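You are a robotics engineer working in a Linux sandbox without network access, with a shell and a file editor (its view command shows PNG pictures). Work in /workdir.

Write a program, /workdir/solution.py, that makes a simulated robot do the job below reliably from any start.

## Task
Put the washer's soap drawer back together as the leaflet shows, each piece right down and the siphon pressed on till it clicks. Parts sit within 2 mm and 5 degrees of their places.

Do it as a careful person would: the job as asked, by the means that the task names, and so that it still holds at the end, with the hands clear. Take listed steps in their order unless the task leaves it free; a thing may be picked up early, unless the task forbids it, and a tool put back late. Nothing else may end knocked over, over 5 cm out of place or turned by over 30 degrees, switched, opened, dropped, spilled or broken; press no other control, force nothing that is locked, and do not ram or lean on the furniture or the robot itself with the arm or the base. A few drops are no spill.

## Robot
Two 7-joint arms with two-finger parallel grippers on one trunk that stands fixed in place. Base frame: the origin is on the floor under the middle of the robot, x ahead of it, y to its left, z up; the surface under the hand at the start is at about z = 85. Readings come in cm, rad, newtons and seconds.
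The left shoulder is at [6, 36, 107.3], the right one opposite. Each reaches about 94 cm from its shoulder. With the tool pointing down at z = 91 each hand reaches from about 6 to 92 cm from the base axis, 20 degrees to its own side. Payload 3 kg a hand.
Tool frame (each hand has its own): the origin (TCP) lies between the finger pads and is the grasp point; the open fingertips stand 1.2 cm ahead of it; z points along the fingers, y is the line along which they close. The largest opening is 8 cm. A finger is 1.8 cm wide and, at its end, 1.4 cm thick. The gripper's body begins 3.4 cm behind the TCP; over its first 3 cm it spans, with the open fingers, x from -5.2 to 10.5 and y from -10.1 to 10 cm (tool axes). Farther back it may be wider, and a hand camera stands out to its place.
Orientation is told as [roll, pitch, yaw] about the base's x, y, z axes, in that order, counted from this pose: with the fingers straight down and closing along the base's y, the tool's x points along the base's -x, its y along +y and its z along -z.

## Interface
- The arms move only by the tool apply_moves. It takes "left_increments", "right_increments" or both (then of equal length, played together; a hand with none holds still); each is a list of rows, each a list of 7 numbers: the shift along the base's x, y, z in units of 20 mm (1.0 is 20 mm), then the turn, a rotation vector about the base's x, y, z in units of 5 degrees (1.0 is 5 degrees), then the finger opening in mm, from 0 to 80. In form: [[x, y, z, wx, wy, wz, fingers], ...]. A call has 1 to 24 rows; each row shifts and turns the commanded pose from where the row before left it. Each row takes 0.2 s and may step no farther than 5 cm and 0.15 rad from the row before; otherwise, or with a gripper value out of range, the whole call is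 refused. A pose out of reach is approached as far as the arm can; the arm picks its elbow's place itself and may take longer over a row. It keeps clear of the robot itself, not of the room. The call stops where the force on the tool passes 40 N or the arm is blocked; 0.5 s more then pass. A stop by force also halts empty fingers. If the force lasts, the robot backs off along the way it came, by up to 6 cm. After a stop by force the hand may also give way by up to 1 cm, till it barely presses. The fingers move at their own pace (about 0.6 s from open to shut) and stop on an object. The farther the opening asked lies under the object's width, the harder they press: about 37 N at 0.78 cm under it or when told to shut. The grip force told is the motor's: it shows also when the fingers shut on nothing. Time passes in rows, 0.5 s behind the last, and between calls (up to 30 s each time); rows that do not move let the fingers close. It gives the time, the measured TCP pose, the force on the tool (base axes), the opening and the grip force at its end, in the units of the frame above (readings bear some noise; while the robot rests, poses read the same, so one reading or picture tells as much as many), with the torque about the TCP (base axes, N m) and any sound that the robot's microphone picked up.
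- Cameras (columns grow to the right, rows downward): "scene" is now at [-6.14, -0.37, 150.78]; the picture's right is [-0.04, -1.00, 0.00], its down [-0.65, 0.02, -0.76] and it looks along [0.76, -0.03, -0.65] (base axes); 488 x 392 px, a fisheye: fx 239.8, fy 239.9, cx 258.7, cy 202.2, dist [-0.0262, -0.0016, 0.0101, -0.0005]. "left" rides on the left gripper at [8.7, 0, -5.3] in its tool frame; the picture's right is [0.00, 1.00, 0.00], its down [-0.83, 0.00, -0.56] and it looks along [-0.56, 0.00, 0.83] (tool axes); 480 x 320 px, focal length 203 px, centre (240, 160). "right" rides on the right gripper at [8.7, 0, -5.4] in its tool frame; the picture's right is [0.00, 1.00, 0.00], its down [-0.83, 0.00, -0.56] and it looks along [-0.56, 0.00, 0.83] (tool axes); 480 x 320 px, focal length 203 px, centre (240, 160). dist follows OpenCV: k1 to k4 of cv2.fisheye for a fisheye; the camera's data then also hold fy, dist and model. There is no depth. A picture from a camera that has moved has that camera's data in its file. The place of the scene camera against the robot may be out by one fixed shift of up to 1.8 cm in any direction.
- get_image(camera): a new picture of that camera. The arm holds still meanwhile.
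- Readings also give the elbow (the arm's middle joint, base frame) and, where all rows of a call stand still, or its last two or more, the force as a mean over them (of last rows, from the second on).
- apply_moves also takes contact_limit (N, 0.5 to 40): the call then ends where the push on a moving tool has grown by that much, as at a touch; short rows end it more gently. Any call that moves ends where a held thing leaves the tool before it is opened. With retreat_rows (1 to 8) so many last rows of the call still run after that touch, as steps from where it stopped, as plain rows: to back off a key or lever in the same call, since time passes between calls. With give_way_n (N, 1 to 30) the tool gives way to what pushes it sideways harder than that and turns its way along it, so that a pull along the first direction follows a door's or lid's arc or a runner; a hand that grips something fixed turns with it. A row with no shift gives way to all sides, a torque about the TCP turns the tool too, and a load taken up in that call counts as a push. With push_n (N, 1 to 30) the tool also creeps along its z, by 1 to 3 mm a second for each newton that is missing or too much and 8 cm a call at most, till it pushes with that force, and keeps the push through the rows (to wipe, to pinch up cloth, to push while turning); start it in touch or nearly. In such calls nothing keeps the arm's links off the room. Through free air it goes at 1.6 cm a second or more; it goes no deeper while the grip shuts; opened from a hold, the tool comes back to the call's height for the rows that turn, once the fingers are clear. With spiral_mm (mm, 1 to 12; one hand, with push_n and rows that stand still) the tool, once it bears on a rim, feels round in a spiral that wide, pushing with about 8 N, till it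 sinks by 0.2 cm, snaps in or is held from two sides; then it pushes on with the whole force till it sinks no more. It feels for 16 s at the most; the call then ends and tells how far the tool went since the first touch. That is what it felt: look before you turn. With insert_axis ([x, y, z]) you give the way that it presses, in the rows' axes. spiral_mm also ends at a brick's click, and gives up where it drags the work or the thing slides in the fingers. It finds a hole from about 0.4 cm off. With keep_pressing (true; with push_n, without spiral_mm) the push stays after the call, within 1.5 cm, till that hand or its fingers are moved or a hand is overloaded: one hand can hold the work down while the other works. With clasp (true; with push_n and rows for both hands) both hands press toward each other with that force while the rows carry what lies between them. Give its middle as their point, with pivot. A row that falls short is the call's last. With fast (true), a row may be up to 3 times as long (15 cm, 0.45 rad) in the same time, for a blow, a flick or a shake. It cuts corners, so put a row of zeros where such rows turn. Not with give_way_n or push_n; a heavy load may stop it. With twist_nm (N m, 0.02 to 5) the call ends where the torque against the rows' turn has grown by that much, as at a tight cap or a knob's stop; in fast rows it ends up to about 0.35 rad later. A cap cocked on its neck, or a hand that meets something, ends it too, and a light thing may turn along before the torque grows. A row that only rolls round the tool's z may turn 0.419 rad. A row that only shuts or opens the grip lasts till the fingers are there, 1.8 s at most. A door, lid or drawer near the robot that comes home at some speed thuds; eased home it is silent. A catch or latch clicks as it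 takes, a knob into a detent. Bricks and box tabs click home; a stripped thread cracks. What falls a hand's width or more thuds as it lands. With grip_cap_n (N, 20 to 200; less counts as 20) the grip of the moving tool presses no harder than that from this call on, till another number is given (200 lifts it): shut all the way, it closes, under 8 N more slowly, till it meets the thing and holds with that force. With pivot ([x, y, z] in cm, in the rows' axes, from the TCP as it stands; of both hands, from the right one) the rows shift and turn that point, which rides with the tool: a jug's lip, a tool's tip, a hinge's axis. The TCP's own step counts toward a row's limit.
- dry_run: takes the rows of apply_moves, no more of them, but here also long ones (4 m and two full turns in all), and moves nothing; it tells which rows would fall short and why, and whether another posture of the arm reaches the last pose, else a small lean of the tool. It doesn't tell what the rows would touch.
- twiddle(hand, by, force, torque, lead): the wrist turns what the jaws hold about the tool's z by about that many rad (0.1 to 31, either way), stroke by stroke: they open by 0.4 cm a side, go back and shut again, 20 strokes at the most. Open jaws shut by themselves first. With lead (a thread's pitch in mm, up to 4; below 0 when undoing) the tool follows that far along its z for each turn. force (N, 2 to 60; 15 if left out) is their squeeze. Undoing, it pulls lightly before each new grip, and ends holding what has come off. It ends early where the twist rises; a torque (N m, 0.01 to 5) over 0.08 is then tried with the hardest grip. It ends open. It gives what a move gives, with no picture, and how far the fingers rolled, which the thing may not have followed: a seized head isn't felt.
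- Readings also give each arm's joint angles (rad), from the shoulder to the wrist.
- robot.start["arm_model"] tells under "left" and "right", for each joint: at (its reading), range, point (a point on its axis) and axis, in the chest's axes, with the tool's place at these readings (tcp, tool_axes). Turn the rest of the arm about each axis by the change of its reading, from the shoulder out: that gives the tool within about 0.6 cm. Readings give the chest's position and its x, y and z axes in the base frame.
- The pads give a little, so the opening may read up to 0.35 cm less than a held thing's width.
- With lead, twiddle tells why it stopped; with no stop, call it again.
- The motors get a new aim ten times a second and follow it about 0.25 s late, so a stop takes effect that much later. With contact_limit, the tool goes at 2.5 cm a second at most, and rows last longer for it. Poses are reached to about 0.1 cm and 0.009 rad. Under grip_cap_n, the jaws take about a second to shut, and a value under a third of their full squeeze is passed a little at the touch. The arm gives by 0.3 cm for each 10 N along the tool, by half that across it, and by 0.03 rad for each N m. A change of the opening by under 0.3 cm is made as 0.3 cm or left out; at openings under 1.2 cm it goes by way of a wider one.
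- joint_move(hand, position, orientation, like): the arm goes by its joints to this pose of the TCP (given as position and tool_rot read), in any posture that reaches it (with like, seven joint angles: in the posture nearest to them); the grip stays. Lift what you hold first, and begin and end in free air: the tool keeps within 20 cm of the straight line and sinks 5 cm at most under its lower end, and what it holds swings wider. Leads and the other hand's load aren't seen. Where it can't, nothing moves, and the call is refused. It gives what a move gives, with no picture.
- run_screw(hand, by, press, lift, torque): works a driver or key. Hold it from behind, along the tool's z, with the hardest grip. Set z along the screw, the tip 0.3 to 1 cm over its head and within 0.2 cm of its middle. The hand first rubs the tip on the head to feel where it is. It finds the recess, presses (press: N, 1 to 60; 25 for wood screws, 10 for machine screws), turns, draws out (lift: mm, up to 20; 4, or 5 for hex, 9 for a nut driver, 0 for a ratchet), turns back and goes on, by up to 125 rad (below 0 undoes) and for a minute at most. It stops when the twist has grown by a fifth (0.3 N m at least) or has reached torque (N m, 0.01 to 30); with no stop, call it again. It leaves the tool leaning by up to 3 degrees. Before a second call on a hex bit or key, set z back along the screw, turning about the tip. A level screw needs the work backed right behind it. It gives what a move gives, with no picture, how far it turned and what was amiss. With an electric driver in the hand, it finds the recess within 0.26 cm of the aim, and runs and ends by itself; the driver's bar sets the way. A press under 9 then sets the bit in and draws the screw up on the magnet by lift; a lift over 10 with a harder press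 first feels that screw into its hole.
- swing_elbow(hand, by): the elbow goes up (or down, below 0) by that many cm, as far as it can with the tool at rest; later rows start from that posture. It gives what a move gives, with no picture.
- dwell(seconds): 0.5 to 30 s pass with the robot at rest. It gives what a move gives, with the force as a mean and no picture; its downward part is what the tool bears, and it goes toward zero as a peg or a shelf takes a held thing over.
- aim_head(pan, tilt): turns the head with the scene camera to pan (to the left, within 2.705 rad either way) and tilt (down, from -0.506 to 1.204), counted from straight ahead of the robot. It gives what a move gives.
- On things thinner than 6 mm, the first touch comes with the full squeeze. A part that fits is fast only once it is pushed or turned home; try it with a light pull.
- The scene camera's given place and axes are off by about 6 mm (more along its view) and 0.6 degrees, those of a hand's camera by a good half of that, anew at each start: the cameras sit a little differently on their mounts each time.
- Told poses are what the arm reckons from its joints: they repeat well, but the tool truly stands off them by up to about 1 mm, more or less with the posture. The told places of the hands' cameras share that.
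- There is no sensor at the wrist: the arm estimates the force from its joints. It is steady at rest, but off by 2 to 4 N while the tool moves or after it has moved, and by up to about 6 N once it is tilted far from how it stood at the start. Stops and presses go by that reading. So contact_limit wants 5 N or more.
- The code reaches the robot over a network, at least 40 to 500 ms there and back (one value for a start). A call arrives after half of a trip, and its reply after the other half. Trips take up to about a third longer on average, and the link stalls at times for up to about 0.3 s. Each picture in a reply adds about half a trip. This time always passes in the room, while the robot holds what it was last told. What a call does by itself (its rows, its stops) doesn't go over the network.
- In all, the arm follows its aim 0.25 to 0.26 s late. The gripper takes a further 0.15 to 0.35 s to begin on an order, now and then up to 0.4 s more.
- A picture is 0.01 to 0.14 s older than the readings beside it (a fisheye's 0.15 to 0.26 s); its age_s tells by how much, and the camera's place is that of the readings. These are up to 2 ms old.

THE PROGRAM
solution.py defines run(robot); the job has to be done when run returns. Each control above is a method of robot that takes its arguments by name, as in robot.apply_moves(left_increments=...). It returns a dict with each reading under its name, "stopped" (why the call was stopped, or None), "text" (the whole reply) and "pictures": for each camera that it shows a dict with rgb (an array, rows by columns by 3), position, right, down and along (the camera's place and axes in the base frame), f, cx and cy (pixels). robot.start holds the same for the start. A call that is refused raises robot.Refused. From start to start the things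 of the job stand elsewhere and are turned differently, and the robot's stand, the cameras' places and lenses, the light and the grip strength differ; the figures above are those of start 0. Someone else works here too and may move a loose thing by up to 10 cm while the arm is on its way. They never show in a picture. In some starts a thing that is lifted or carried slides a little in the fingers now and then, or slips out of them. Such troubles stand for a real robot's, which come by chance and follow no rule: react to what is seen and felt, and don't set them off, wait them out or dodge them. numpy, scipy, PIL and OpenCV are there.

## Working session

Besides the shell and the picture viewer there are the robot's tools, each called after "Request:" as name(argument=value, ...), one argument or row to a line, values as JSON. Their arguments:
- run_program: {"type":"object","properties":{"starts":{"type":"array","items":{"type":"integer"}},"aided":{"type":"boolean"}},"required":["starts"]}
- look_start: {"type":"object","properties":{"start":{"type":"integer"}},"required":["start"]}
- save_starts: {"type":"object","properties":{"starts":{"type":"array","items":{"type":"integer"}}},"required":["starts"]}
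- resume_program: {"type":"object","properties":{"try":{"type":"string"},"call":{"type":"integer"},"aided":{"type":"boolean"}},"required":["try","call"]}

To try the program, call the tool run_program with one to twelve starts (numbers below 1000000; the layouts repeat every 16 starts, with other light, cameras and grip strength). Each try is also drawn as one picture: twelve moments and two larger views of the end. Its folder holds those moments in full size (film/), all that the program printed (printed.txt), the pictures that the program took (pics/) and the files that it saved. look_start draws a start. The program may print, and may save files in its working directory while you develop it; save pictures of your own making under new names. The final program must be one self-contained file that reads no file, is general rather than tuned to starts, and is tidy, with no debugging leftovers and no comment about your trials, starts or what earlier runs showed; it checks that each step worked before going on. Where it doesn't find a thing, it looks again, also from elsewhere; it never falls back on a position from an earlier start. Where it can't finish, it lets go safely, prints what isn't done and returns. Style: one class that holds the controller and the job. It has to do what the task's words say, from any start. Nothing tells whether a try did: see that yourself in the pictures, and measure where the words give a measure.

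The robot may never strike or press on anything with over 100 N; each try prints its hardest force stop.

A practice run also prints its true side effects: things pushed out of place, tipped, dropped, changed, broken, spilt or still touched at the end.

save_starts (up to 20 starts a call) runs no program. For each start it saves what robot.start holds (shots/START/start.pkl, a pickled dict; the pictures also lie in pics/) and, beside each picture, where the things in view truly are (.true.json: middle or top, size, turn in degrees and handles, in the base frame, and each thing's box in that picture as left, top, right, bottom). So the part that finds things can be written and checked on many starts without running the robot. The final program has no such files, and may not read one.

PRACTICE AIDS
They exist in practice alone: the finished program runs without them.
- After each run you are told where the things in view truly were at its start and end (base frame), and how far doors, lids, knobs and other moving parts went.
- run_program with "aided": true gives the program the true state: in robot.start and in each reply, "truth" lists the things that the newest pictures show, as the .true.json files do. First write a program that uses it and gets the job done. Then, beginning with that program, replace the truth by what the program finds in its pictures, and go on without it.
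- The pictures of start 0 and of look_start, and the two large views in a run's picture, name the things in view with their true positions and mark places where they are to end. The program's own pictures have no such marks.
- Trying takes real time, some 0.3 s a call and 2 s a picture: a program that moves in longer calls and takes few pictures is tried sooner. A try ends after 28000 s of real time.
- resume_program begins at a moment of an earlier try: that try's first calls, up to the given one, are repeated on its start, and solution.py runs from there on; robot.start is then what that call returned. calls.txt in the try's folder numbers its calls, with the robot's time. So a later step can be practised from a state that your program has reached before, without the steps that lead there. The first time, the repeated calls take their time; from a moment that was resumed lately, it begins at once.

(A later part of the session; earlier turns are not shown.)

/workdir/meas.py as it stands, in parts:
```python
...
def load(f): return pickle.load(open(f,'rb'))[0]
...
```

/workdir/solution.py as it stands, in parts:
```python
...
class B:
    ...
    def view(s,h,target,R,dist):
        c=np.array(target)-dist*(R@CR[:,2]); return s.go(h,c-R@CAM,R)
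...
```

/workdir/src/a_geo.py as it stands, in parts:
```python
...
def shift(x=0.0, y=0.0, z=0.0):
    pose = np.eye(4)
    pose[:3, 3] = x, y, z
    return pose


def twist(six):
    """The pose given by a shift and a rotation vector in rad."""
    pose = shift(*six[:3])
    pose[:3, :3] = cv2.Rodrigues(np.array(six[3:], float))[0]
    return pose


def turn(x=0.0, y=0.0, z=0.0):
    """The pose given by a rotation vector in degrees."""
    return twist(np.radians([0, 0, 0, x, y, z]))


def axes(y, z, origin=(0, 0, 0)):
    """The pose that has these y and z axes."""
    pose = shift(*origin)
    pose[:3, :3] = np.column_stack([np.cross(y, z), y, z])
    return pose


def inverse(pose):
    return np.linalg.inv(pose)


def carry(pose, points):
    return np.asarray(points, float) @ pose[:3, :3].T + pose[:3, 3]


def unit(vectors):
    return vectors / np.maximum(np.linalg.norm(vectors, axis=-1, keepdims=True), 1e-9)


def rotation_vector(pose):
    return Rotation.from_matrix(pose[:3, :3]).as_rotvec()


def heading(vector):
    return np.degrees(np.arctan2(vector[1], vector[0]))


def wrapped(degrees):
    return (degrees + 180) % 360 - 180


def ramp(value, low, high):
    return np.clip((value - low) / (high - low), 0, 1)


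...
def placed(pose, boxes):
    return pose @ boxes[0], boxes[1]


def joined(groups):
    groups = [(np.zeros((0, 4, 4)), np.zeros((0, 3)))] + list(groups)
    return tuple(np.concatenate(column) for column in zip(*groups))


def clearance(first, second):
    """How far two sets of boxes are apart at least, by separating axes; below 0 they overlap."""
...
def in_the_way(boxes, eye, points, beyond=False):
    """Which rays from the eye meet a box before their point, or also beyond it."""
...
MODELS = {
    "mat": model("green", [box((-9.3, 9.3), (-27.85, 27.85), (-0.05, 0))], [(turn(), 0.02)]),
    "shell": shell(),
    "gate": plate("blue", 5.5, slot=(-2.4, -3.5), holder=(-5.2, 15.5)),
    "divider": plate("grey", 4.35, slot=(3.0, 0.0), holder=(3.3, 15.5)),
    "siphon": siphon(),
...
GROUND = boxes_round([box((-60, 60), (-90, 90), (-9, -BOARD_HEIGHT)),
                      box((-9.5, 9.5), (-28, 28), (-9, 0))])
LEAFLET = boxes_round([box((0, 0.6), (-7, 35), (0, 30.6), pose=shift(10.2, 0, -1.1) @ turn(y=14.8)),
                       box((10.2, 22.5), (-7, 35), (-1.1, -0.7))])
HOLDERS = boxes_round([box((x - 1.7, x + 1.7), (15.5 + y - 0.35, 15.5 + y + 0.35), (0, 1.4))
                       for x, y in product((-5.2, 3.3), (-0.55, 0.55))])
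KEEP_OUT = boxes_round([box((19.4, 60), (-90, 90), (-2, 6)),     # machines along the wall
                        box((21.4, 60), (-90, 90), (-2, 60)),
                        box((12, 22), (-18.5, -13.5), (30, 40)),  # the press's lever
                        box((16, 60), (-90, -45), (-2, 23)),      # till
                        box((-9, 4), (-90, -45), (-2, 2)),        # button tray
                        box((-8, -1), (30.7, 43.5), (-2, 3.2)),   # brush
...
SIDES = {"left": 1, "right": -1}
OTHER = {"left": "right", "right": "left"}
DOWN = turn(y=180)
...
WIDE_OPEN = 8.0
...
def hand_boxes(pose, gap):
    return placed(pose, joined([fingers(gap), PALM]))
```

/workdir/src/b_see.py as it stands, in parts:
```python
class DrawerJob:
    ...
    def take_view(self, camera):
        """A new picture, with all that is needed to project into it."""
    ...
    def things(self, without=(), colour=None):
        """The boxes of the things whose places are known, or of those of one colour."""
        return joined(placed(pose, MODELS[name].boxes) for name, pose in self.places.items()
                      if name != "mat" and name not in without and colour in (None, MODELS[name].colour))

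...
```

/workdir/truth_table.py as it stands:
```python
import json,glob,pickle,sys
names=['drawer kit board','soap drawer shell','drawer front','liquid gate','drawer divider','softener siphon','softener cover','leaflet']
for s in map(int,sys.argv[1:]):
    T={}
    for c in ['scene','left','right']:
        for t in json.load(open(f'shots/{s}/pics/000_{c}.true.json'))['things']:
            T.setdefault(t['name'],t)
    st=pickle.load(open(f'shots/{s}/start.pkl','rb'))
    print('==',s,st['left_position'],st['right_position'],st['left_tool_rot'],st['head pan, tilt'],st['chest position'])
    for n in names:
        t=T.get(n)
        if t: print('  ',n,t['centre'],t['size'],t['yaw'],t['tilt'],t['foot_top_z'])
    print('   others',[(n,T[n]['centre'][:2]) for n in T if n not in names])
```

View /workdir/start0/pics/000_scene.png

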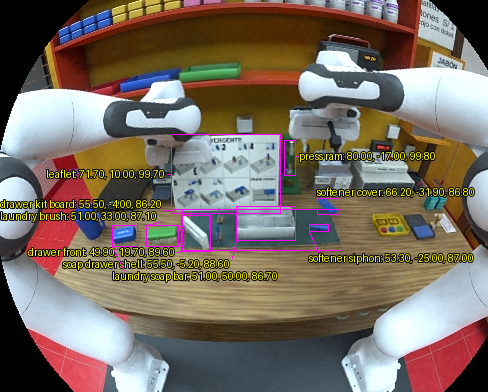

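```bash
cd /workdir && python3 truth_table.py 0 1 2 3 4 5 6 7 8 9 10 11 12 13 14 15 && python3 -c "
import pickle
s=pickle.load(open('shots/0/start.pkl','rb'))
print(s.keys()); print(s['arm_model']); print({k:(v if k!='rgb' else v.shape) for k,v in s['pictures']['scene'].items()})
"; ls shots/0 shots/0/pics; cat shots/0/pics/000_scene.true.json | head -c 2500
```

```text
== 0 [54.91, 20.82, 111.68] [54.85, -21.23, 118.74] [0.0, 0.0, 0.0] [-0.037, 0.709] [0.01, 0.01, 107.31]
   drawer kit board [55.5, -4.0, 86.2] [56.0, 19.0, 2.5] -90.0 0 [85.0, 87.5]
   soap drawer shell [55.5, -5.2, 88.6] [20.0, 12.2, 5.0] -90.0 0 [86.1, 91.1]
   drawer front [49.9, 19.7, 89.6] [2.3, 13.6, 7.0] 135.0 0 [86.1, 93.1]
   liquid gate [50.3, 11.5, 89.4] [0.3, 5.5, 6.6] -90.0 0 [86.1, 92.7]
   drawer divider [58.8, 11.5, 89.4] [0.3, 4.4, 6.6] -90.0 0 [86.1, 92.7]
   softener siphon [53.3, -25.0, 87.0] [1.8, 1.8, 6.8] 168.0 90 [85.9, 88.0]
   softener cover [66.2, -31.9, 86.8] [9.5, 5.1, 2.5] 20.0 13 [84.9, 88.8]
   leaflet [71.7, 10.0, 99.7] [42.0, 12.1, 29.5] -90.0 0 [85.0, 114.5]
   others [('button press lever', [79.3, -20.1]), ('laundry brush', [51.0, 33.0]), ('press ram', [80.0, -17.0]), ('laundry soap bar', [51.0, 50.0]), ('ultrasonic timer', [75.7, -41.5]), ('laundry scale tare button', [68.7, 54.6])]
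== 1 [45.7, 26.84, 114.88] [65.36, -17.8, 119.59] [0.0, 0.0, 0.0] [0.098, 0.62] [-0.01, -0.0, 107.3]
   drawer kit board [80.5, 6.0, 86.2] [56.0, 19.0, 2.5] -90.0 0 [85.0, 87.5]
   soap drawer shell [80.5, 4.8, 88.6] [20.0, 12.2, 5.0] -90.0 0 [86.1, 91.1]
   drawer front [81.3, 28.7, 89.6] [2.3, 13.6, 7.0] -49.0 0 [86.1, 93.1]
   liquid gate [75.3, 21.5, 89.4] [0.3, 5.5, 6.6] -90.0 0 [86.1, 92.7]
   drawer divider [83.8, 21.5, 89.4] [0.3, 4.4, 6.6] -90.0 0 [86.1, 92.7]
   softener siphon [81.5, -20.8, 87.0] [1.8, 1.8, 6.8] 6.0 90 [86.1, 87.9]
   softener cover [75.2, -11.9, 87.3] [9.5, 5.1, 2.5] -46.0 0 [86.1, 88.6]
   others [('button press lever', [104.3, -10.1]), ('button blank', [76.0, -43.0]), ('laundry brush', [76.0, 43.0])]
== 2 [55.34, 33.49, 121.42] [47.43, -10.21, 121.34] [0.0, 0.002, 0.0] [0.065, 0.628] [0.0, -0.01, 107.31]
   soap drawer shell [70.5, 4.8, 88.6] [20.0, 12.2, 5.0] -90.0 0 [86.1, 91.1]
   drawer front [72.5, 28.9, 89.6] [2.3, 13.6, 7.0] -56.0 0 [86.1, 93.1]
   liquid gate [65.3, 21.5, 89.4] [0.3, 5.5, 6.6] -90.0 0 [86.1, 92.7]
   drawer divider [73.8, 21.5, 89.4] [0.3, 4.4, 6.6] -90.0 0 [86.1, 92.7]
   softener siphon [78.9, -4.5, 87.0] [1.8, 1.8, 6.8] 86.0 90 [86.1, 87.9]
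   softener cover [64.1, -22.9, 87.2] [9.5, 5.1, 2.5] -51.0 13 [84.8, 89.5]
   leaflet [86.7, 20.0, 99.7] [42.0, 12.1, 29.5] -90.0 0 [85.0, 114.5]
   others [('laundry brush', [66.0, 43.0])]
== 3 [59.96, 16.69, 112.17] [62.27, -25.55, 121.51] [0.0, 0.0, -0.002] [-0.204, 0.84] [0.0, 0.01, 107.29]
   drawer kit board [70.5, -4.0, 86.2] [56.0, 19.0, 2.5] -90.0 0 [85.0, 87.5]
   soap drawer shell [70.5, -5.2, 88.6] [20.0, 12.2, 5.0] -90.0 0 [86.1, 91.1]
   drawer front [62.3, 20.7, 89.6] [2.3, 13.6, 7.0] -68.0 0 [86.1, 93.1]
   liquid gate [65.3, 11.5, 89.4] [0.3, 5.5, 6.6] -90.0 0 [86.1, 92.7]
   drawer divider [73.8, 11.5, 89.4] [0.3, 4.4, 6.6] -90.0 0 [86.1, 92.7]
   softener siphon [87.3, -27.5, 85.9] [1.8, 1.8, 6.8] -11.0 90 [84.7, 87.1]
   softener cover [63.3, -31.2, 87.4] [9.5, 5.1, 2.5] 46.0 15 [84.9, 90.0]
   leaflet [86.7, 10.0, 99.7] [42.0, 12.1, 29.5] -90.0 0 [85.0, 114.5]
   others [('laundry brush', [66.0, 33.0]), ('button press lever', [94.3, -20.1]), ('press ram', [95.0, -17.0]), ('laundry soap bar', [66.0, 50.0])]
== 4 [66.68, 21.02, 114.15] [53.22, -32.5, 114.26] [0.0, 0.0, 0.0] [-0.14, 0.894] [0.01, -0.0, 107.28]
   drawer kit board [65.5, -9.0, 86.2] [56.0, 19.0, 2.5] -90.0 0 [85.0, 87.5]
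   soap drawer shell [65.5, -10.2, 88.6] [20.0, 12.2, 5.0] -90.0 0 [86.1, 91.1]
   drawer front [54.7, 10.0, 89.4] [2.3, 13.6, 7.0] -86.0 8 [85.0, 93.9]
   liquid gate [60.3, 6.5, 89.4] [0.3, 5.5, 6.6] -90.0 0 [86.1, 92.7]
   drawer divider [68.8, 6.5, 89.4] [0.3, 4.4, 6.6] -90.0 0 [86.1, 92.7]
   softener siphon [73.6, -24.4, 87.0] [1.8, 1.8, 6.8] 134.0 90 [85.9, 88.0]
   softener cover [64.8, -35.1, 87.3] [9.5, 5.1, 2.5] -104.0 0 [86.1, 88.6]
   leaflet [81.7, 5.0, 99.7] [42.0, 12.1, 29.5] -90.0 0 [85.0, 114.5]
   others [('laundry brush', [61.0, 28.0]), ('print key', [91.0, 32.0]), ('button press lever', [89.3, -25.1]), ('laundry soap bar', [61.0, 45.0]), ('button blank', [61.0, -58.0]), ('laundry scale tare button', [78.7, 49.6]), ('belt buckle', [65.5, -59.0]), ('press ram', [90.0, -22.0])]
== 5 [49.22, 30.94, 120.74] [61.45, -21.96, 114.82] [-0.002, 0.0, 0.0] [-0.091, 0.862] [0.0, -0.0, 107.3]
   drawer kit board [65.5, 6.0, 86.2] [56.0, 19.0, 2.5] -90.0 0 [85.0, 87.5]
   soap drawer shell [65.5, 4.8, 88.6] [20.0, 12.2, 5.0] -90.0 0 [86.1, 91.1]
   drawer front [60.0, 28.4, 89.6] [2.3, 13.6, 7.0] -104.0 0 [86.1, 93.1]
   liquid gate [60.3, 21.5, 89.4] [0.3, 5.5, 6.6] -90.0 0 [86.1, 92.7]
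   drawer divider [68.8, 21.5, 89.4] [0.3, 4.4, 6.6] -90.0 0 [86.1, 92.7]
   softener siphon [67.7, -9.4, 87.0] [1.8, 1.8, 6.8] 64.0 90 [86.1, 87.9]
   softener cover [64.3, -22.2, 87.3] [9.5, 5.1, 2.5] -75.0 0 [86.1, 88.6]
   others [('button press lever', [89.3, -10.1]), ('press ram', [90.0, -7.0]), ('button blank', [61.0, -43.0]), ('ultrasonic timer', [85.7, -31.5]), ('belt buckle', [65.5, -44.0]), ('laundry brush', [61.0, 43.0]), ('button tray', [63.0, -47.0])]
== 6 [47.79, 21.65, 118.46] [54.58, -28.35, 119.59] [0.0, 0.0, 0.0] [-0.056, 0.658] [0.02, -0.0, 107.31]
   drawer kit board [70.5, -4.0, 86.2] [56.0, 19.0, 2.5] -90.0 0 [85.0, 87.5]
   soap drawer shell [70.5, -5.2, 88.6] [20.0, 12.2, 5.0] -90.0 0 [86.1, 91.1]
   drawer front [75.7, 21.7, 89.6] [2.3, 13.6, 7.0] 170.0 0 [86.1, 93.1]
   liquid gate [65.3, 11.5, 89.4] [0.3, 5.5, 6.6] -90.0 0 [86.1, 92.7]
   drawer divider [73.8, 11.5, 89.4] [0.3, 4.4, 6.6] -90.0 0 [86.1, 92.7]
   softener siphon [85.5, -17.4, 85.9] [1.8, 1.8, 6.8] -129.0 90 [84.6, 87.2]
   softener cover [68.2, -31.3, 87.3] [9.5, 5.1, 2.5] -23.0 0 [86.1, 88.6]
   others [('laundry brush', [66.0, 33.0]), ('button press lever', [94.3, -20.1]), ('button blank', [66.0, -53.0])]
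== 7 [48.31, 22.02, 113.49] [53.28, -15.89, 112.96] [0.0, 0.002, 0.0] [-0.213, 0.73] [-0.01, 0.0, 107.29]
   drawer kit board [70.5, 1.0, 86.2] [56.0, 19.0, 2.5] -90.0 0 [85.0, 87.5]
   soap drawer shell [70.5, -0.2, 88.6] [20.0, 12.2, 5.0] -90.0 0 [86.1, 91.1]
   drawer front [64.1, 23.8, 89.6] [2.3, 13.6, 7.0] 124.0 0 [86.1, 93.1]
   liquid gate [65.3, 16.5, 89.4] [0.3, 5.5, 6.6] -90.0 0 [86.1, 92.7]
   drawer divider [73.8, 16.5, 89.4] [0.3, 4.4, 6.6] -90.0 0 [86.1, 92.7]
   softener siphon [82.1, -19.3, 86.4] [1.8, 1.8, 6.8] 116.0 81 [84.9, 87.9]
   softener cover [72.5, -20.5, 87.3] [9.5, 5.1, 2.5] 12.0 0 [86.1, 88.6]
   leaflet [86.7, 15.0, 99.7] [42.0, 12.1, 29.5] -90.0 0 [85.0, 114.5]
   others [('laundry brush', [66.0, 38.0]), ('button blank', [66.0, -48.0]), ('press ram', [95.0, -12.0])]
== 8 [57.87, 36.07, 117.02] [51.03, -16.24, 111.45] [0.0, 0.0, 0.002] [0.152, 0.663] [-0.01, 0.0, 107.29]
   drawer kit board [70.5, 6.0, 86.2] [56.0, 19.0, 2.5] -90.0 0 [85.0, 87.5]
   soap drawer shell [70.5, 4.8, 88.6] [20.0, 12.2, 5.0] -90.0 0 [86.1, 91.1]
   drawer front [70.0, 29.0, 89.6] [2.3, 13.6, 7.0] -64.0 0 [86.1, 93.1]
   liquid gate [65.3, 21.5, 89.4] [0.3, 5.5, 6.6] -90.0 0 [86.1, 92.7]
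   drawer divider [73.8, 21.5, 89.4] [0.3, 4.4, 6.6] -90.0 0 [86.1, 92.7]
   softener siphon [79.5, -10.2, 87.0] [1.8, 1.8, 6.8] 102.0 90 [86.1, 87.9]
   softener cover [62.9, -12.3, 87.3] [9.5, 5.1, 2.5] -108.0 0 [86.1, 88.6]
   leaflet [86.7, 20.0, 99.7] [42.0, 12.1, 29.5] -90.0 0 [85.0, 114.5]
   others [('laundry brush', [66.0, 43.0]), ('laundry soap bar', [66.0, 60.0]), ('button blank', [66.0, -43.0]), ('belt buckle', [70.5, -44.0]), ('button tray', [68.0, -47.0]), ('button press lever', [94.3, -10.1])]
== 9 [57.0, 27.67, 119.23] [49.19, -18.79, 111.34] [0.0, 0.0, 0.0] [0.157, 0.874] [0.0, -0.01, 107.32]
   drawer kit board [70.5, 1.0, 86.2] [56.0, 19.0, 2.5] -90.0 0 [85.0, 87.5]
   soap drawer shell [70.5, -0.2, 88.6] [20.0, 12.2, 5.0] -90.0 0 [86.1, 91.1]
   drawer front [66.5, 25.3, 89.6] [2.3, 13.6, 7.0] -88.0 0 [86.1, 93.1]
   liquid gate [65.3, 16.5, 89.4] [0.3, 5.5, 6.6] -90.0 0 [86.1, 92.7]
   drawer divider [73.8, 16.5, 89.4] [0.3, 4.4, 6.6] -90.0 0 [86.1, 92.7]
   softener siphon [61.4, -20.3, 87.0] [1.8, 1.8, 6.8] 110.0 90 [86.1, 87.9]
   softener cover [80.6, -19.7, 87.2] [9.5, 5.1, 2.5] 154.0 12 [84.9, 89.6]
   leaflet [86.7, 15.0, 99.7] [42.0, 12.1, 29.5] -90.0 0 [85.0, 114.5]
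   others [('laundry brush', [66.0, 38.0]), ('button blank', [66.0, -48.0]), ('laundry soap bar', [66.0, 55.0])]
== 10 [48.72, 31.57, 112.93] [57.71, -23.72, 116.48] [0.003, 0.0, 0.0] [0.002, 0.784] [-0.01, 0.01, 107.32]
   soap drawer shell [65.5, 4.8, 88.6] [20.0, 12.2, 5.0] -90.0 0 [86.1, 91.1]
   drawer front [62.6, 26.1, 89.6] [2.3, 13.6, 7.0] 78.0 0 [86.1, 93.1]
   liquid gate [60.3, 21.5, 89.4] [0.3, 5.5, 6.6] -90.0 0 [86.1, 92.7]
   drawer divider [68.8, 21.5, 89.4] [0.3, 4.4, 6.6] -90.0 0 [86.1, 92.7]
   softener siphon [67.6, -16.4, 87.0] [1.8, 1.8, 6.8] -171.0 90 [86.1, 87.9]
   softener cover [57.0, -16.8, 87.3] [9.5, 5.1, 2.5] -136.0 0 [86.1, 88.6]
   leaflet [81.7, 20.0, 99.7] [42.0, 12.1, 29.5] -90.0 0 [85.0, 114.5]
   others [('laundry brush', [61.0, 43.0]), ('button press lever', [89.3, -10.1]), ('button blank', [61.0, -43.0]), ('belt buckle', [65.5, -44.0]), ('button tray', [63.0, -47.0]), ('ultrasonic timer', [85.7, -31.5]), ('press ram', [90.0, -7.0]), ('laundry soap bar', [61.0, 60.0])]
== 11 [47.25, 25.75, 115.24] [54.35, -17.31, 115.39] [0.0, 0.0, 0.0] [-0.019, 0.705] [0.01, -0.0, 107.31]
   drawer kit board [60.5, 1.0, 86.2] [56.0, 19.0, 2.5] -90.0 0 [85.0, 87.5]
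   soap drawer shell [60.5, -0.2, 88.6] [20.0, 12.2, 5.0] -90.0 0 [86.1, 91.1]
   drawer front [60.7, 21.8, 89.6] [2.3, 13.6, 7.0] -72.0 0 [86.1, 93.1]
   liquid gate [55.3, 16.5, 89.4] [0.3, 5.5, 6.6] -90.0 0 [86.1, 92.7]
   drawer divider [63.8, 16.5, 89.4] [0.3, 4.4, 6.6] -90.0 0 [86.1, 92.7]
   softener siphon [61.7, -25.1, 87.0] [1.8, 1.8, 6.8] -149.0 90 [86.1, 87.9]
   softener cover [54.7, -17.4, 87.3] [9.5, 5.1, 2.5] 178.0 0 [86.1, 88.6]
   leaflet [76.7, 15.0, 99.7] [42.0, 12.1, 29.5] -90.0 0 [85.0, 114.5]
   others [('button press lever', [84.3, -15.1]), ('laundry brush', [56.0, 38.0]), ('press ram', [85.0, -12.0]), ('ultrasonic timer', [80.7, -36.5]), ('laundry soap bar', [56.0, 55.0]), ('button blank', [56.0, -48.0]), ('belt buckle', [60.5, -49.0])]
== 12 [56.81, 25.89, 116.21] [54.09, -29.49, 117.46] [0.0, 0.0, 0.0] [-0.253, 0.754] [-0.0, 0.01, 107.28]
   drawer kit board [65.5, -4.0, 86.2] [56.0, 19.0, 2.5] -90.0 0 [85.0, 87.5]
   soap drawer shell [65.5, -5.2, 88.6] [20.0, 12.2, 5.0] -90.0 0 [86.1, 91.1]
   drawer front [65.4, 8.4, 89.6] [2.3, 13.6, 7.0] -94.0 0 [86.1, 93.1]
   liquid gate [60.3, 11.5, 89.4] [0.3, 5.5, 6.6] -90.0 0 [86.1, 92.7]
   drawer divider [68.8, 11.5, 89.4] [0.3, 4.4, 6.6] -90.0 0 [86.1, 92.7]
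   softener siphon [71.5, -18.6, 87.0] [1.8, 1.8, 6.8] -130.0 90 [86.1, 87.9]
   softener cover [62.3, -30.1, 87.3] [9.5, 5.1, 2.5] 41.0 0 [86.1, 88.6]
   leaflet [81.7, 10.0, 99.7] [42.0, 12.1, 29.5] -90.0 0 [85.0, 114.5]
   others [('laundry brush', [61.0, 33.0]), ('button press lever', [89.3, -20.1]), ('laundry soap bar', [61.0, 50.0]), ('button blank', [61.0, -53.0]), ('print key', [91.0, 37.0]), ('belt buckle', [65.5, -54.0]), ('press ram', [90.0, -17.0])]
== 13 [66.61, 20.71, 115.94] [57.42, -17.89, 114.78] [0.0, 0.0, 0.0] [-0.25, 0.784] [-0.01, -0.0, 107.3]
   drawer kit board [65.5, -4.0, 86.2] [56.0, 19.0, 2.5] -90.0 0 [85.0, 87.5]
   soap drawer shell [65.5, -5.2, 88.6] [20.0, 12.2, 5.0] -90.0 0 [86.1, 91.1]
   drawer front [69.3, 23.5, 89.6] [2.3, 13.6, 7.0] 6.0 0 [86.1, 93.1]
   liquid gate [60.3, 11.5, 89.4] [0.3, 5.5, 6.6] -90.0 0 [86.1, 92.7]
   drawer divider [68.8, 11.5, 89.4] [0.3, 4.4, 6.6] -90.0 0 [86.1, 92.7]
   softener siphon [74.6, -14.2, 87.0] [1.8, 1.8, 6.8] -18.0 90 [86.1, 87.9]
   softener cover [58.2, -26.2, 87.3] [9.5, 5.1, 2.5] 95.0 0 [86.1, 88.6]
   leaflet [81.7, 10.0, 99.7] [42.0, 12.1, 29.5] -90.0 0 [85.0, 114.5]
   others [('laundry brush', [61.0, 33.0]), ('button press lever', [89.3, -20.1]), ('print key', [91.0, 37.0]), ('press ram', [90.0, -17.0]), ('laundry soap bar', [61.0, 50.0])]
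== 14 [54.73, 20.71, 115.73] [63.6, -25.22, 119.98] [0.0, 0.0, -0.001] [-0.016, 0.634] [0.02, 0.0, 107.3]
   drawer kit board [70.5, -4.0, 86.2] [56.0, 19.0, 2.5] -90.0 0 [85.0, 87.5]
   soap drawer shell [70.5, -5.2, 88.6] [20.0, 12.2, 5.0] -90.0 0 [86.1, 91.1]
   drawer front [63.7, 18.2, 89.6] [2.3, 13.6, 7.0] 115.0 0 [86.1, 93.1]
   liquid gate [65.3, 11.5, 89.4] [0.3, 5.5, 6.6] -90.0 0 [86.1, 92.7]
   drawer divider [73.8, 11.5, 89.4] [0.3, 4.4, 6.6] -90.0 0 [86.1, 92.7]
   softener siphon [79.3, -26.2, 87.0] [1.8, 1.8, 6.8] 3.0 90 [86.1, 87.9]
   softener cover [62.9, -24.4, 87.3] [9.5, 5.1, 2.5] -111.0 0 [86.1, 88.6]
   leaflet [86.7, 10.0, 99.7] [42.0, 12.1, 29.5] -90.0 0 [85.0, 114.5]
   others [('button press lever', [94.3, -20.1]), ('laundry brush', [66.0, 33.0]), ('press ram', [95.0, -17.0]), ('laundry soap bar', [66.0, 50.0]), ('ultrasonic timer', [90.7, -41.5]), ('button blank', [66.0, -53.0])]
== 15 [60.11, 32.84, 115.13] [51.03, -16.75, 120.05] [0.002, 0.0, 0.0] [-0.456, 0.728] [-0.01, 0.0, 107.3]
   drawer kit board [65.5, 1.0, 86.2] [56.0, 19.0, 2.5] -90.0 0 [85.0, 87.5]
   soap drawer shell [65.5, -0.2, 88.6] [20.0, 12.2, 5.0] -90.0 0 [86.1, 91.1]
   drawer front [61.4, 19.5, 89.6] [2.3, 13.6, 7.0] 92.0 0 [86.1, 93.1]
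   liquid gate [60.3, 16.5, 89.4] [0.3, 5.5, 6.6] -90.0 0 [86.1, 92.7]
   drawer divider [68.8, 16.5, 89.4] [0.3, 4.4, 6.6] -90.0 0 [86.1, 92.7]
   softener siphon [60.9, -15.2, 87.0] [1.8, 1.8, 6.8] 130.0 90 [86.1, 87.9]
   softener cover [70.3, -27.7, 87.2] [9.5, 5.1, 2.5] -16.0 19 [84.8, 89.6]
   leaflet [81.7, 15.0, 99.7] [42.0, 12.1, 29.5] -90.0 0 [85.0, 114.5]
   others [('laundry brush', [61.0, 38.0]), ('laundry soap bar', [61.0, 55.0]), ('print key', [91.0, 42.0]), ('button press lever', [89.3, -15.1]), ('printer switch', [91.3, 48.0]), ('laundry scale tare button', [78.7, 59.6]), ('press ram', [90.0, -12.0])]
dict_keys(['stopped', 'text', 'time', 'left_position', 'left_tool_rot', 'left_force', 'left_torque', 'left_finger_gap', 'left_grip_force', 'left_joint angles', 'left_elbow', 'right_position', 'right_tool_rot', 'right_force', 'right_torque', 'right_finger_gap', 'right_grip_force', 'right_joint angles', 'right_elbow', 'chest position', 'chest axes', 'head pan, tilt', 'pictures', 'arm_model'])
{'left': {'at': [0.19879, -0.13893, 0.09756, 2.10906, 0.01431, 1.17007, 0.29007], 'range': [[-2.86234, 2.86234], [-1.72788, 1.72788], [-2.86234, 2.86234], [0.10472, 3.03687], [-2.86234, 2.86234], [-0.57596, 3.12414], [-3.64774, 2.07694]], 'point': [[6.0, 36.0, 0.0], [6.0, 36.0, 0.0], [1.71, 36.86, 31.3], [9.52, 34.47, 32.43], [46.46, 23.33, 25.08], [46.46, 23.33, 25.08], [54.91, 20.82, 14.39]], 'axis': [[0.0, 0.0, -1.0], [0.1974, 0.9803, 0.0], [0.1357, -0.0273, -0.9904], [0.2911, 0.9566, 0.0135], [-0.8827, 0.2631, 0.3893], [0.2858, 0.9583, 0.0002], [-0.0008, 0.0, 1.0]], 'slides': [False, False, False, False, False, False, False], 'tcp': [54.91, 20.82, 4.39], 'tool_axes': [[-1.0, -0.0002, -0.0008], [-0.0002, 1.0, 0.0], [0.0008, 0.0, -1.0]]}, 'right': {'at': [0.19356, -0.16476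, 0.09233, 1.95669, 0.01571, 1.34931, 0.28135], 'range': [[-2.86234, 2.86234], [-1.72788, 1.72788], [-2.86234, 2.86234], [0.10472, 3.03687], [-2.86234, 2.86234], [-0.57596, 3.12414], [-3.64774, 2.07694]], 'point': [[6.0, -36.0, 0.0], [6.0, -36.0, 0.0], [0.91, -37.0, 31.17], [8.72, -34.69, 32.52], [46.42, -23.67, 32.12], [46.42, -23.67, 32.12], [54.87, -21.23, 21.42]], 'axis': [[0.0, 0.0, 1.0], [-0.1923, 0.9813, 0.0], [-0.161, -0.0315, 0.9865], [-0.2807, 0.9597, -0.0151], [0.9372, 0.2707, -0.2199], [-0.2774, 0.9608, 0.0002], [-0.0002, 0.0002, -1.0]], 'slides': [False, False, False, False, False, False, False], 'tcp': [54.87, -21.23, 11.42], 'tool_axes': [[-1.0, 0.0003, 0.0002], [0.0003, 1.0, 0.0002], [-0.0002, 0.0002, -1.0]]}}
{'position': array([ -6.14,  -0.37, 150.78]), 'right': array([-0.0367, -0.9993,  0.    ]), 'down': array([-0.6508,  0.0239, -0.7588]), 'along': array([ 0.7583, -0.0279, -0.6513]), 'f': 239.8, 'cx': 258.7, 'cy': 202.2, 'fy': 239.9, 'dist': array([-0.0262, -0.0016,  0.0101, -0.0005]), 'model': 'fisheye', 'age_s': 0.234, 'rgb': (392, 488, 3)}
shots/0:
pics
start.pkl

shots/0/pics:
000_left.json
000_left.png
000_left.true.json
000_right.json
000_right.png
000_right.true.json
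000_scene.json
000_scene.png
000_scene.true.json
{"time_s": 0.0, "things": [{"name": "liquid gate", "centre": [50.3, 11.5, 89.4], "size": [0.3, 5.5, 6.6], "yaw": -90.0, "tilt": 0, "foot_top_z": [86.1, 92.7]}, {"name": "drawer divider", "centre": [58.8, 11.5, 89.4], "size": [0.3, 4.4, 6.6], "yaw": -90.0, "tilt": 0, "foot_top_z": [86.1, 92.7]}, {"name": "softener cover", "centre": [66.2, -31.9, 86.8], "size": [9.5, 5.1, 2.5], "yaw": 20.0, "tilt": 13, "foot_top_z": [84.9, 88.8], "box": [317, 198, 339, 214]}, {"name": "drawer front", "centre": [49.9, 19.7, 89.6], "size": [2.3, 13.6, 7.0], "yaw": 135.0, "tilt": 0, "foot_top_z": [86.1, 93.1], "box": [181, 215, 210, 251]}, {"name": "softener siphon", "centre": [53.3, -25.0, 87.0], "size": [1.8, 1.8, 6.8], "yaw": 168.0, "tilt": 90, "foot_top_z": [85.9, 88.0], "box": [309, 224, 328, 231]}, {"name": "button press lever", "centre": [79.3, -20.1, 114.2], "handles": [[71.7, -20.1, 120.0]], "moves": "turns", "axis": [0.0, -1.0, 0.0], "pivot": [91.5, -20.1, 104.0], "now": -0.0, "shut_open": [0.0, 45.0]}, {"name": "leaflet", "centre": [71.7, 10.0, 99.7], "size": [42.0, 12.1, 29.5], "yaw": -90.0, "tilt": 0, "foot_top_z": [85.0, 114.5], "box": [171, 134, 280, 213]}, {"name": "laundry brush", "centre": [51.0, 33.0, 87.1], "size": [12.0, 5.0, 4.2], "yaw": -80.0, "tilt": 0, "foot_top_z": [85.0, 89.2], "box": [146, 225, 178, 246]}, {"name": "press ram", "centre": [80.0, -17.0, 99.8], "moves": "slides", "axis": [0.0, 0.0, -1.0], "now": -0.0, "shut_open": [0.0, 5.2], "box": [284, 140, 295, 175]}, {"name": "soap drawer shell", "centre": [55.5, -5.2, 88.6], "size": [20.0, 12.2, 5.0], "yaw": -90.0, "tilt": 0, "foot_top_z": [86.1, 91.1], "box": [236, 206, 295, 240]}, {"name": "drawer kit board", "centre": [55.5, -4.0, 86.2], "size": [56.0, 19.0, 2.5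], "yaw": -90.0, "tilt": 0, "foot_top_z": [85.0, 87.5], "box": [182, 209, 341, 250]}, {"name": "laundry soap bar", "centre": [51.0, 50.0, 86.7], "size": [9.5, 5.8, 3.4], "yaw": -75.0, "tilt": 0, "foot_top_z": [85.0, 88.4], "box": [112, 225, 137, 246]}, {"name": "ultrasonic timer", "centre": [75.7, -41.5, 89.6], "handles": [[75.0, -41.5, 89.6]], "moves": "turns", "axis": [1.0, 0.0, 0.0], "pivot": [77.0, -41.5, 89.6], "now": 0.0, "shut_open": [0.0, 270.0]}, {"name": "laundry scale tare button", "centre": [68.7, 54.6, 88.1], "handles": [[68.7, 54.6, 88.3]], "moves": "slides", "axis": [0.0, 0.0, -1.0], "now": -0.0, "shut_open": [0.0, 0.2]}]}
```

```bash
cd /workdir && cat > src/c_move.py <<'EOF'
    # ------------------------------------------------------------------------ arms

    def tool(self, hand):
        pose = shift(*self.state[f"{hand}_position"])
        pose[:3, :3] = Rotation.from_euler("xyz", self.state[f"{hand}_tool_rot"]).as_matrix()
        return pose @ DOWN

    def gap(self, hand):
        return self.state[f"{hand}_finger_gap"]

    def load(self, hand):
        return self.held if self.held and self.held.hand == hand else None

    def easy_yaw(self, hand, pose):
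        """The tool's yaw with the wrist's last joint in the middle of its range."""
        return heading(pose[:3, 3] - self.shoulder[hand]) - 45 * SIDES[hand]

    def posture(self, hand, pose):
        """A tool pose as its position, its lean, and a yaw that does not pass the wrist's stop."""
        axis = np.cross(pose[:3, 2], Z)
        lean = unit(axis) * np.degrees(np.arctan2(np.linalg.norm(axis), -pose[2, 2]))
        yaw, easy = heading(-(turn(*-lean) @ pose)[:3, 0]), self.easy_yaw(hand, pose)
        return np.r_[pose[:3, 3], lean[:2], easy + wrapped(yaw - easy)]

    def wrist(self, hand, pose):
        flange = carry(pose, -20.7 * Z)
        inward = self.shoulder[hand] - flange
        return flange + 8.8 * unit(inward - (inward @ pose[:3, 2]) * pose[:3, 2])

    def strain(self, hand, pose):
        """How awkward a pose is for the arm; infinite if it is out of reach."""
        stretch = np.linalg.norm(self.wrist(hand, pose) - self.shoulder[hand])
        if not 28 < stretch < 70.5 or pose[2, 2] > 0.2:
            return np.inf
        wound = abs(self.posture(hand, pose)[5] - self.easy_yaw(hand, pose))
        if wound > 150:
            return np.inf
        return 1.5 * ramp(stretch, 66, 70.5) + ramp(wound, 90, 150) + 3 * (1 + pose[2, 2])

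    @staticmethod
    def body(pose, gap, load=None):
        """The boxes of a hand and of what it carries."""
        carried = [placed(pose @ inverse(load.grasp.pose), MODELS[load.name].boxes)] if load else []
        return joined([hand_boxes(pose, gap)] + carried)

    def arm(self, hand, pose):
        """The boxes of a hand as it is now, and of its forearm, at a pose."""
        wrist = self.wrist(hand, pose)
        back = unit(self.shoulder[hand] + 25 * Z - wrist)
        forearm = axes(unit(np.cross(Z, back)), back, wrist + 13 * back)[None], np.array([[5.5, 5.5, 19]])
        return joined([self.body(pose, self.gap(hand), self.load(hand)), forearm])

    def ground(self):
        return placed(self.places["mat"], GROUND)

    def obstacles(self, without=()):
        fixed = [placed(self.places["mat"], boxes) for boxes in (LEAFLET, HOLDERS, KEEP_OUT)]
        return joined(fixed + [self.things(without)])

    def all_round(self, hand):
        """All that a moving hand has to keep clear of."""
        load, other = self.load(hand), OTHER[hand]
        return joined([self.obstacles([load.name] if load else []), self.ground(),
                       self.arm(other, self.tool(other))])

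    def lifted(self, pose, gap, load=None):
        """The pose raised, if need be, till hand and load pass over anything on the board."""
        frames, halves = self.body(pose, gap, load)
        lowest = (frames[:, 2, 3] - (abs(frames[:, 2, :3]) * halves).sum(1)).min()
        return shift(z=max(self.places["mat"][2, 3] + PASSING_HEIGHT - lowest, 0)) @ pose

    def between(self, hand, start, end, step, eased=False):
        """Poses that lead from start to end, about step cm or 2 * step degrees apart."""
        start, end = self.posture(hand, start), self.posture(hand, end)
        change = end - start
        length = max(np.linalg.norm(change[:3]), (np.linalg.norm(change[3:5]) + abs(change[5])) / 1.7)
        count = int(length / step) + 1 + eased
        shares = np.arange(1, count + 1) / count
        if eased:
            shares = shares ** 2 * (3 - 2 * shares)
        return [shift(*six[:3]) @ turn(*six[3:5]) @ turn(z=six[5]) @ DOWN
                for six in start + shares[:, None] * change]

    def rows(self, hand, poses):
        steps = zip([self.aim[hand]] + poses, poses)
        return {f"{hand}_increments": [
            [*((end - start)[:3, 3] / 2).tolist(),
             *(np.degrees(rotation_vector(end @ inverse(start))) / 5).tolist(), 10.0 * self.opening[hand]]
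            for start, end in steps]}

    def play(self, hand, poses, **options):
        """Leads a hand through poses, and returns why it stopped early, if it did."""
        for first in range(0, len(poses), 24):
            part = poses[first:first + 24]
            self.state = self.robot.apply_moves(**self.rows(hand, part), **options)
            self.sounds += self.state["text"]
            tool, stopped = self.tool(hand), self.state["stopped"]
            lag = inverse(part[-1]) @ tool
            lag = np.r_[lag[:3, 3], rotation_vector(lag)]
            astray = np.linalg.norm(lag[:3]) > 0.5 or np.linalg.norm(lag[3:]) > 0.05
            self.aim[hand] = tool if stopped or astray else part[-1] @ twist(0.25 * lag)
            self.check_hold()
            if stopped or astray:
                return stopped or "the arm fell short"
        return None

    def check_hold(self):
        """Follows the piece in the hand, and notices when it has gone."""
        if self.held:
            name, hand, grasp = self.held.name, self.held.hand, self.held.grasp
            self.places[name] = self.tool(hand) @ inverse(grasp.pose)
            if self.gap(hand) < 0.4 * grasp.width:
                self.held = None
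                self.lose(name)
                raise RuntimeError(f"the {name} has slipped out of the fingers")

    def lose(self, name):
        self.last_seen[name] = carry(self.places.pop(name), MODELS[name].corners.mean(0))

    def move(self, hand, goal, step=3.0):
        """A straight move through free air."""
        stopped = self.play(hand, self.between(hand, self.aim[hand], goal, step, eased=True))
        if stopped:
            raise RuntimeError(f"the {hand} hand was stopped: {stopped}")

    def feel(self, hand, goal, step=0.4, limit=8):
        """A slow straight move that ends at a touch; returns whether there was one."""
        return bool(self.play(hand, self.between(hand, self.aim[hand], goal, step), contact_limit=limit))

    def set_fingers(self, hand, opening):
        if opening != self.opening[hand]:
            self.opening[hand] = opening
            self.play(hand, [self.aim[hand]] * 4)

    def in_reach(self, hand, poses):
        poses = poses[::-1][::len(poses) // 24 + 1][::-1]
        return "fall short" not in self.robot.dry_run(**self.rows(hand, poses))["text"]

    def paths(self, hand, goal):
        """Ways to a goal that are within reach and clear of things, best first: up, over and down."""
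        start, gap, load, others = self.aim[hand], self.gap(hand), self.load(hand), self.all_round(hand)
        ends = [(pose[:3, 3], clearance(self.arm(hand, pose), others)) for pose in (start, goal)]
        first, last = self.lifted(start, gap, load), self.lifted(goal, gap, load)
        narrow = []
        for back, rise in sorted(product((0, 6, 13, 22), (0, 4, 9)), key=sum):
            detour = [shift(-back, 0, rise) @ pose for pose in (first, last) if back or rise]
            corners = [start]
            for corner in [first, *detour, last, goal]:
                if not np.allclose(corner, corners[-1], atol=1e-3):
                    corners.append(corner)
            poses = [pose for leg in zip(corners, corners[1:]) for pose in self.between(hand, *leg, 2.5)]
            if any(self.strain(hand, pose) > max(self.strain(hand, start), 99) for pose in poses):
                continue
            shortfall = 0.0
            for pose in poses:
                wanted = min(2.0, *(0.8 * room + 0.15 * np.linalg.norm(pose[:3, 3] - end) for end, room in ends))
                room = clearance(self.arm(hand, pose), others)
                too_narrow = room < min(0.5, ends[0][1] - 0.1, ends[1][1] - 0.1)
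                shortfall = np.inf if too_narrow else max(shortfall, wanted - room)
                if too_narrow:
                    break
            if shortfall == 0:
                yield corners[1:], poses
            elif shortfall < np.inf:
                narrow.append((shortfall, corners[1:], poses))
        yield from (entry[1:] for entry in sorted(narrow, key=lambda entry: entry[0]))

    def travel(self, hand, goal):
        """Takes a hand to a pose by a free path; returns whether there was one."""
        for corners, poses in islice(self.paths(hand, goal), 3):
            if not poses or self.in_reach(hand, poses):
                for corner in corners:
                    self.move(hand, corner, 2.2 if self.load(hand) else 3.0)
                return True
        return False

    def go(self, hand, goal):
        if not self.travel(hand, goal):
            raise RuntimeError(f"the {hand} hand has no free way")

    def park(self, hand):
        """Takes an empty hand out of the way."""
        x, y, z = self.places["mat"][:3, 3]
        goal = shift(min(x - 18, 52), y + 36 * SIDES[hand], z + 20) @ DOWN
        if np.linalg.norm((goal - self.aim[hand])[:3, 3]) > 2:
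            self.go(hand, goal)

    # ------------------------------------------------------------------------ looking

    def look(self, hand, points, distances, merit, room=3.0):
        """Takes a picture of points from the free viewpoint that has the most merit.

        merit: a function of the direction and the distance of a view."""
        target, other, options = np.mean(points, axis=0), OTHER[hand], []
        for yaw, lean, distance in product(range(0, 360, 30), (25, 10, -5, -20, -35), distances):
            upright = turn(z=yaw) @ turn(y=lean) @ DOWN
            camera = upright @ self.lens[hand]
            pose = shift(*target - distance * camera[:3, 2] - camera[:3, 3]) @ upright
            effort = np.linalg.norm(self.posture(hand, pose) - self.posture(hand, self.aim[hand]))
            cost = 0.15 * self.strain(hand, pose) + effort / 1000 - merit(camera[:3, 2], distance)
            if cost < np.inf:
                options.append((cost, pose))
        others, tried = self.all_round(hand), 0
        screens = joined([hand_boxes(self.tool(other), self.gap(other)), placed(self.places["mat"], LEAFLET)])
        for _, pose in sorted(options, key=lambda option: option[0]):
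            eye = (pose @ self.lens[hand])[:3, 3]
            if (self.lifted(pose, self.gap(hand))[2, 3] - pose[2, 3] < 0.01
                    and in_the_way(screens, eye, np.array(points)).mean() < 0.35
                    and clearance(self.arm(hand, pose), others) > room):
                if self.travel(hand, pose):
                    return self.take_view(hand)
                tried += 1
                if tried > 5:
                    break
        raise RuntimeError(f"the {hand} hand has no place to look from")

    def look_round(self, hand, target, count, distances, room=3.0):
        """Pictures of a place from directions that differ as much as they can."""
        views = []

        def merit(direction, distance):
            apart = [np.linalg.norm(direction - view.told[:3, 2]) for view in views]
            return 2 * min(apart + [0.9]) - distance / 30 - 3 * ramp(direction[2], -0.7, -0.2)

        self.park(OTHER[hand])
        self.set_fingers(hand, WIDE_OPEN)
        for _ in range(count):
            views.append(self.look(hand, [target], distances, merit, room))
        return views

EOF
cat > build.sh <<'EOF'
#!/bin/bash
# ./build.sh [dev]  -> solution.py
cd /workdir
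cat src/a_geo.py src/b_see.py src/c_move.py src/d_job.py > solution.py
cp solution.py clean.py
if [ "$1" = dev ]; then cat src/dev.py >> solution.py; fi
python3 -c "import ast;ast.parse(open('solution.py').read())" && wc -l solution.py
EOF
chmod +x build.sh
python3 - <<'EOF'
import pickle,numpy as np,cv2
# table front edge from the scene pictures
for n in (0,1):
    s=pickle.load(open(f'/workdir/shots/{n}/start.pkl','rb')); p=s['pictures']['scene']
    R=np.array([p['right'],p['down'],p['along']]).T
    xs=np.arange(100,15,-0.125); ys=np.arange(60,-60,-0.125)
    X=np.stack(np.meshgrid(xs,ys,[85.],indexing='ij'),-1)[:,:,0]
    L=(X-p['position'])@R; fl=L[...,:2]/L[...,2:]; r=np.linalg.norm(fl,axis=-1,keepdims=True); a=np.arctan(r)
    q=(fl/r*a*np.polyval([*p['dist'][::-1],1],a*a)*p['f']+[p['cx'],p['cy']]-.5).astype(np.float32)
    im=cv2.remap(np.ascontiguousarray(p['rgb'][...,::-1]),q,None,cv2.INTER_CUBIC)
    for x in range(20,100,10):
        i=int((100-x)*8); cv2.line(im,(440,i),(520,i),(0,0,255),1); cv2.putText(im,str(x),(525,i+4),0,.5,(0,255,255),1)
    cv2.imwrite(f'/workdir/v/t{n}.png',im)
im=np.hstack([cv2.imread(f'/workdir/v/t{n}.png') for n in (0,1)]); cv2.imwrite('/workdir/v/a.png',cv2.resize(im,None,fx=.7,fy=.7))
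EOF
```

```text
(no output)
```

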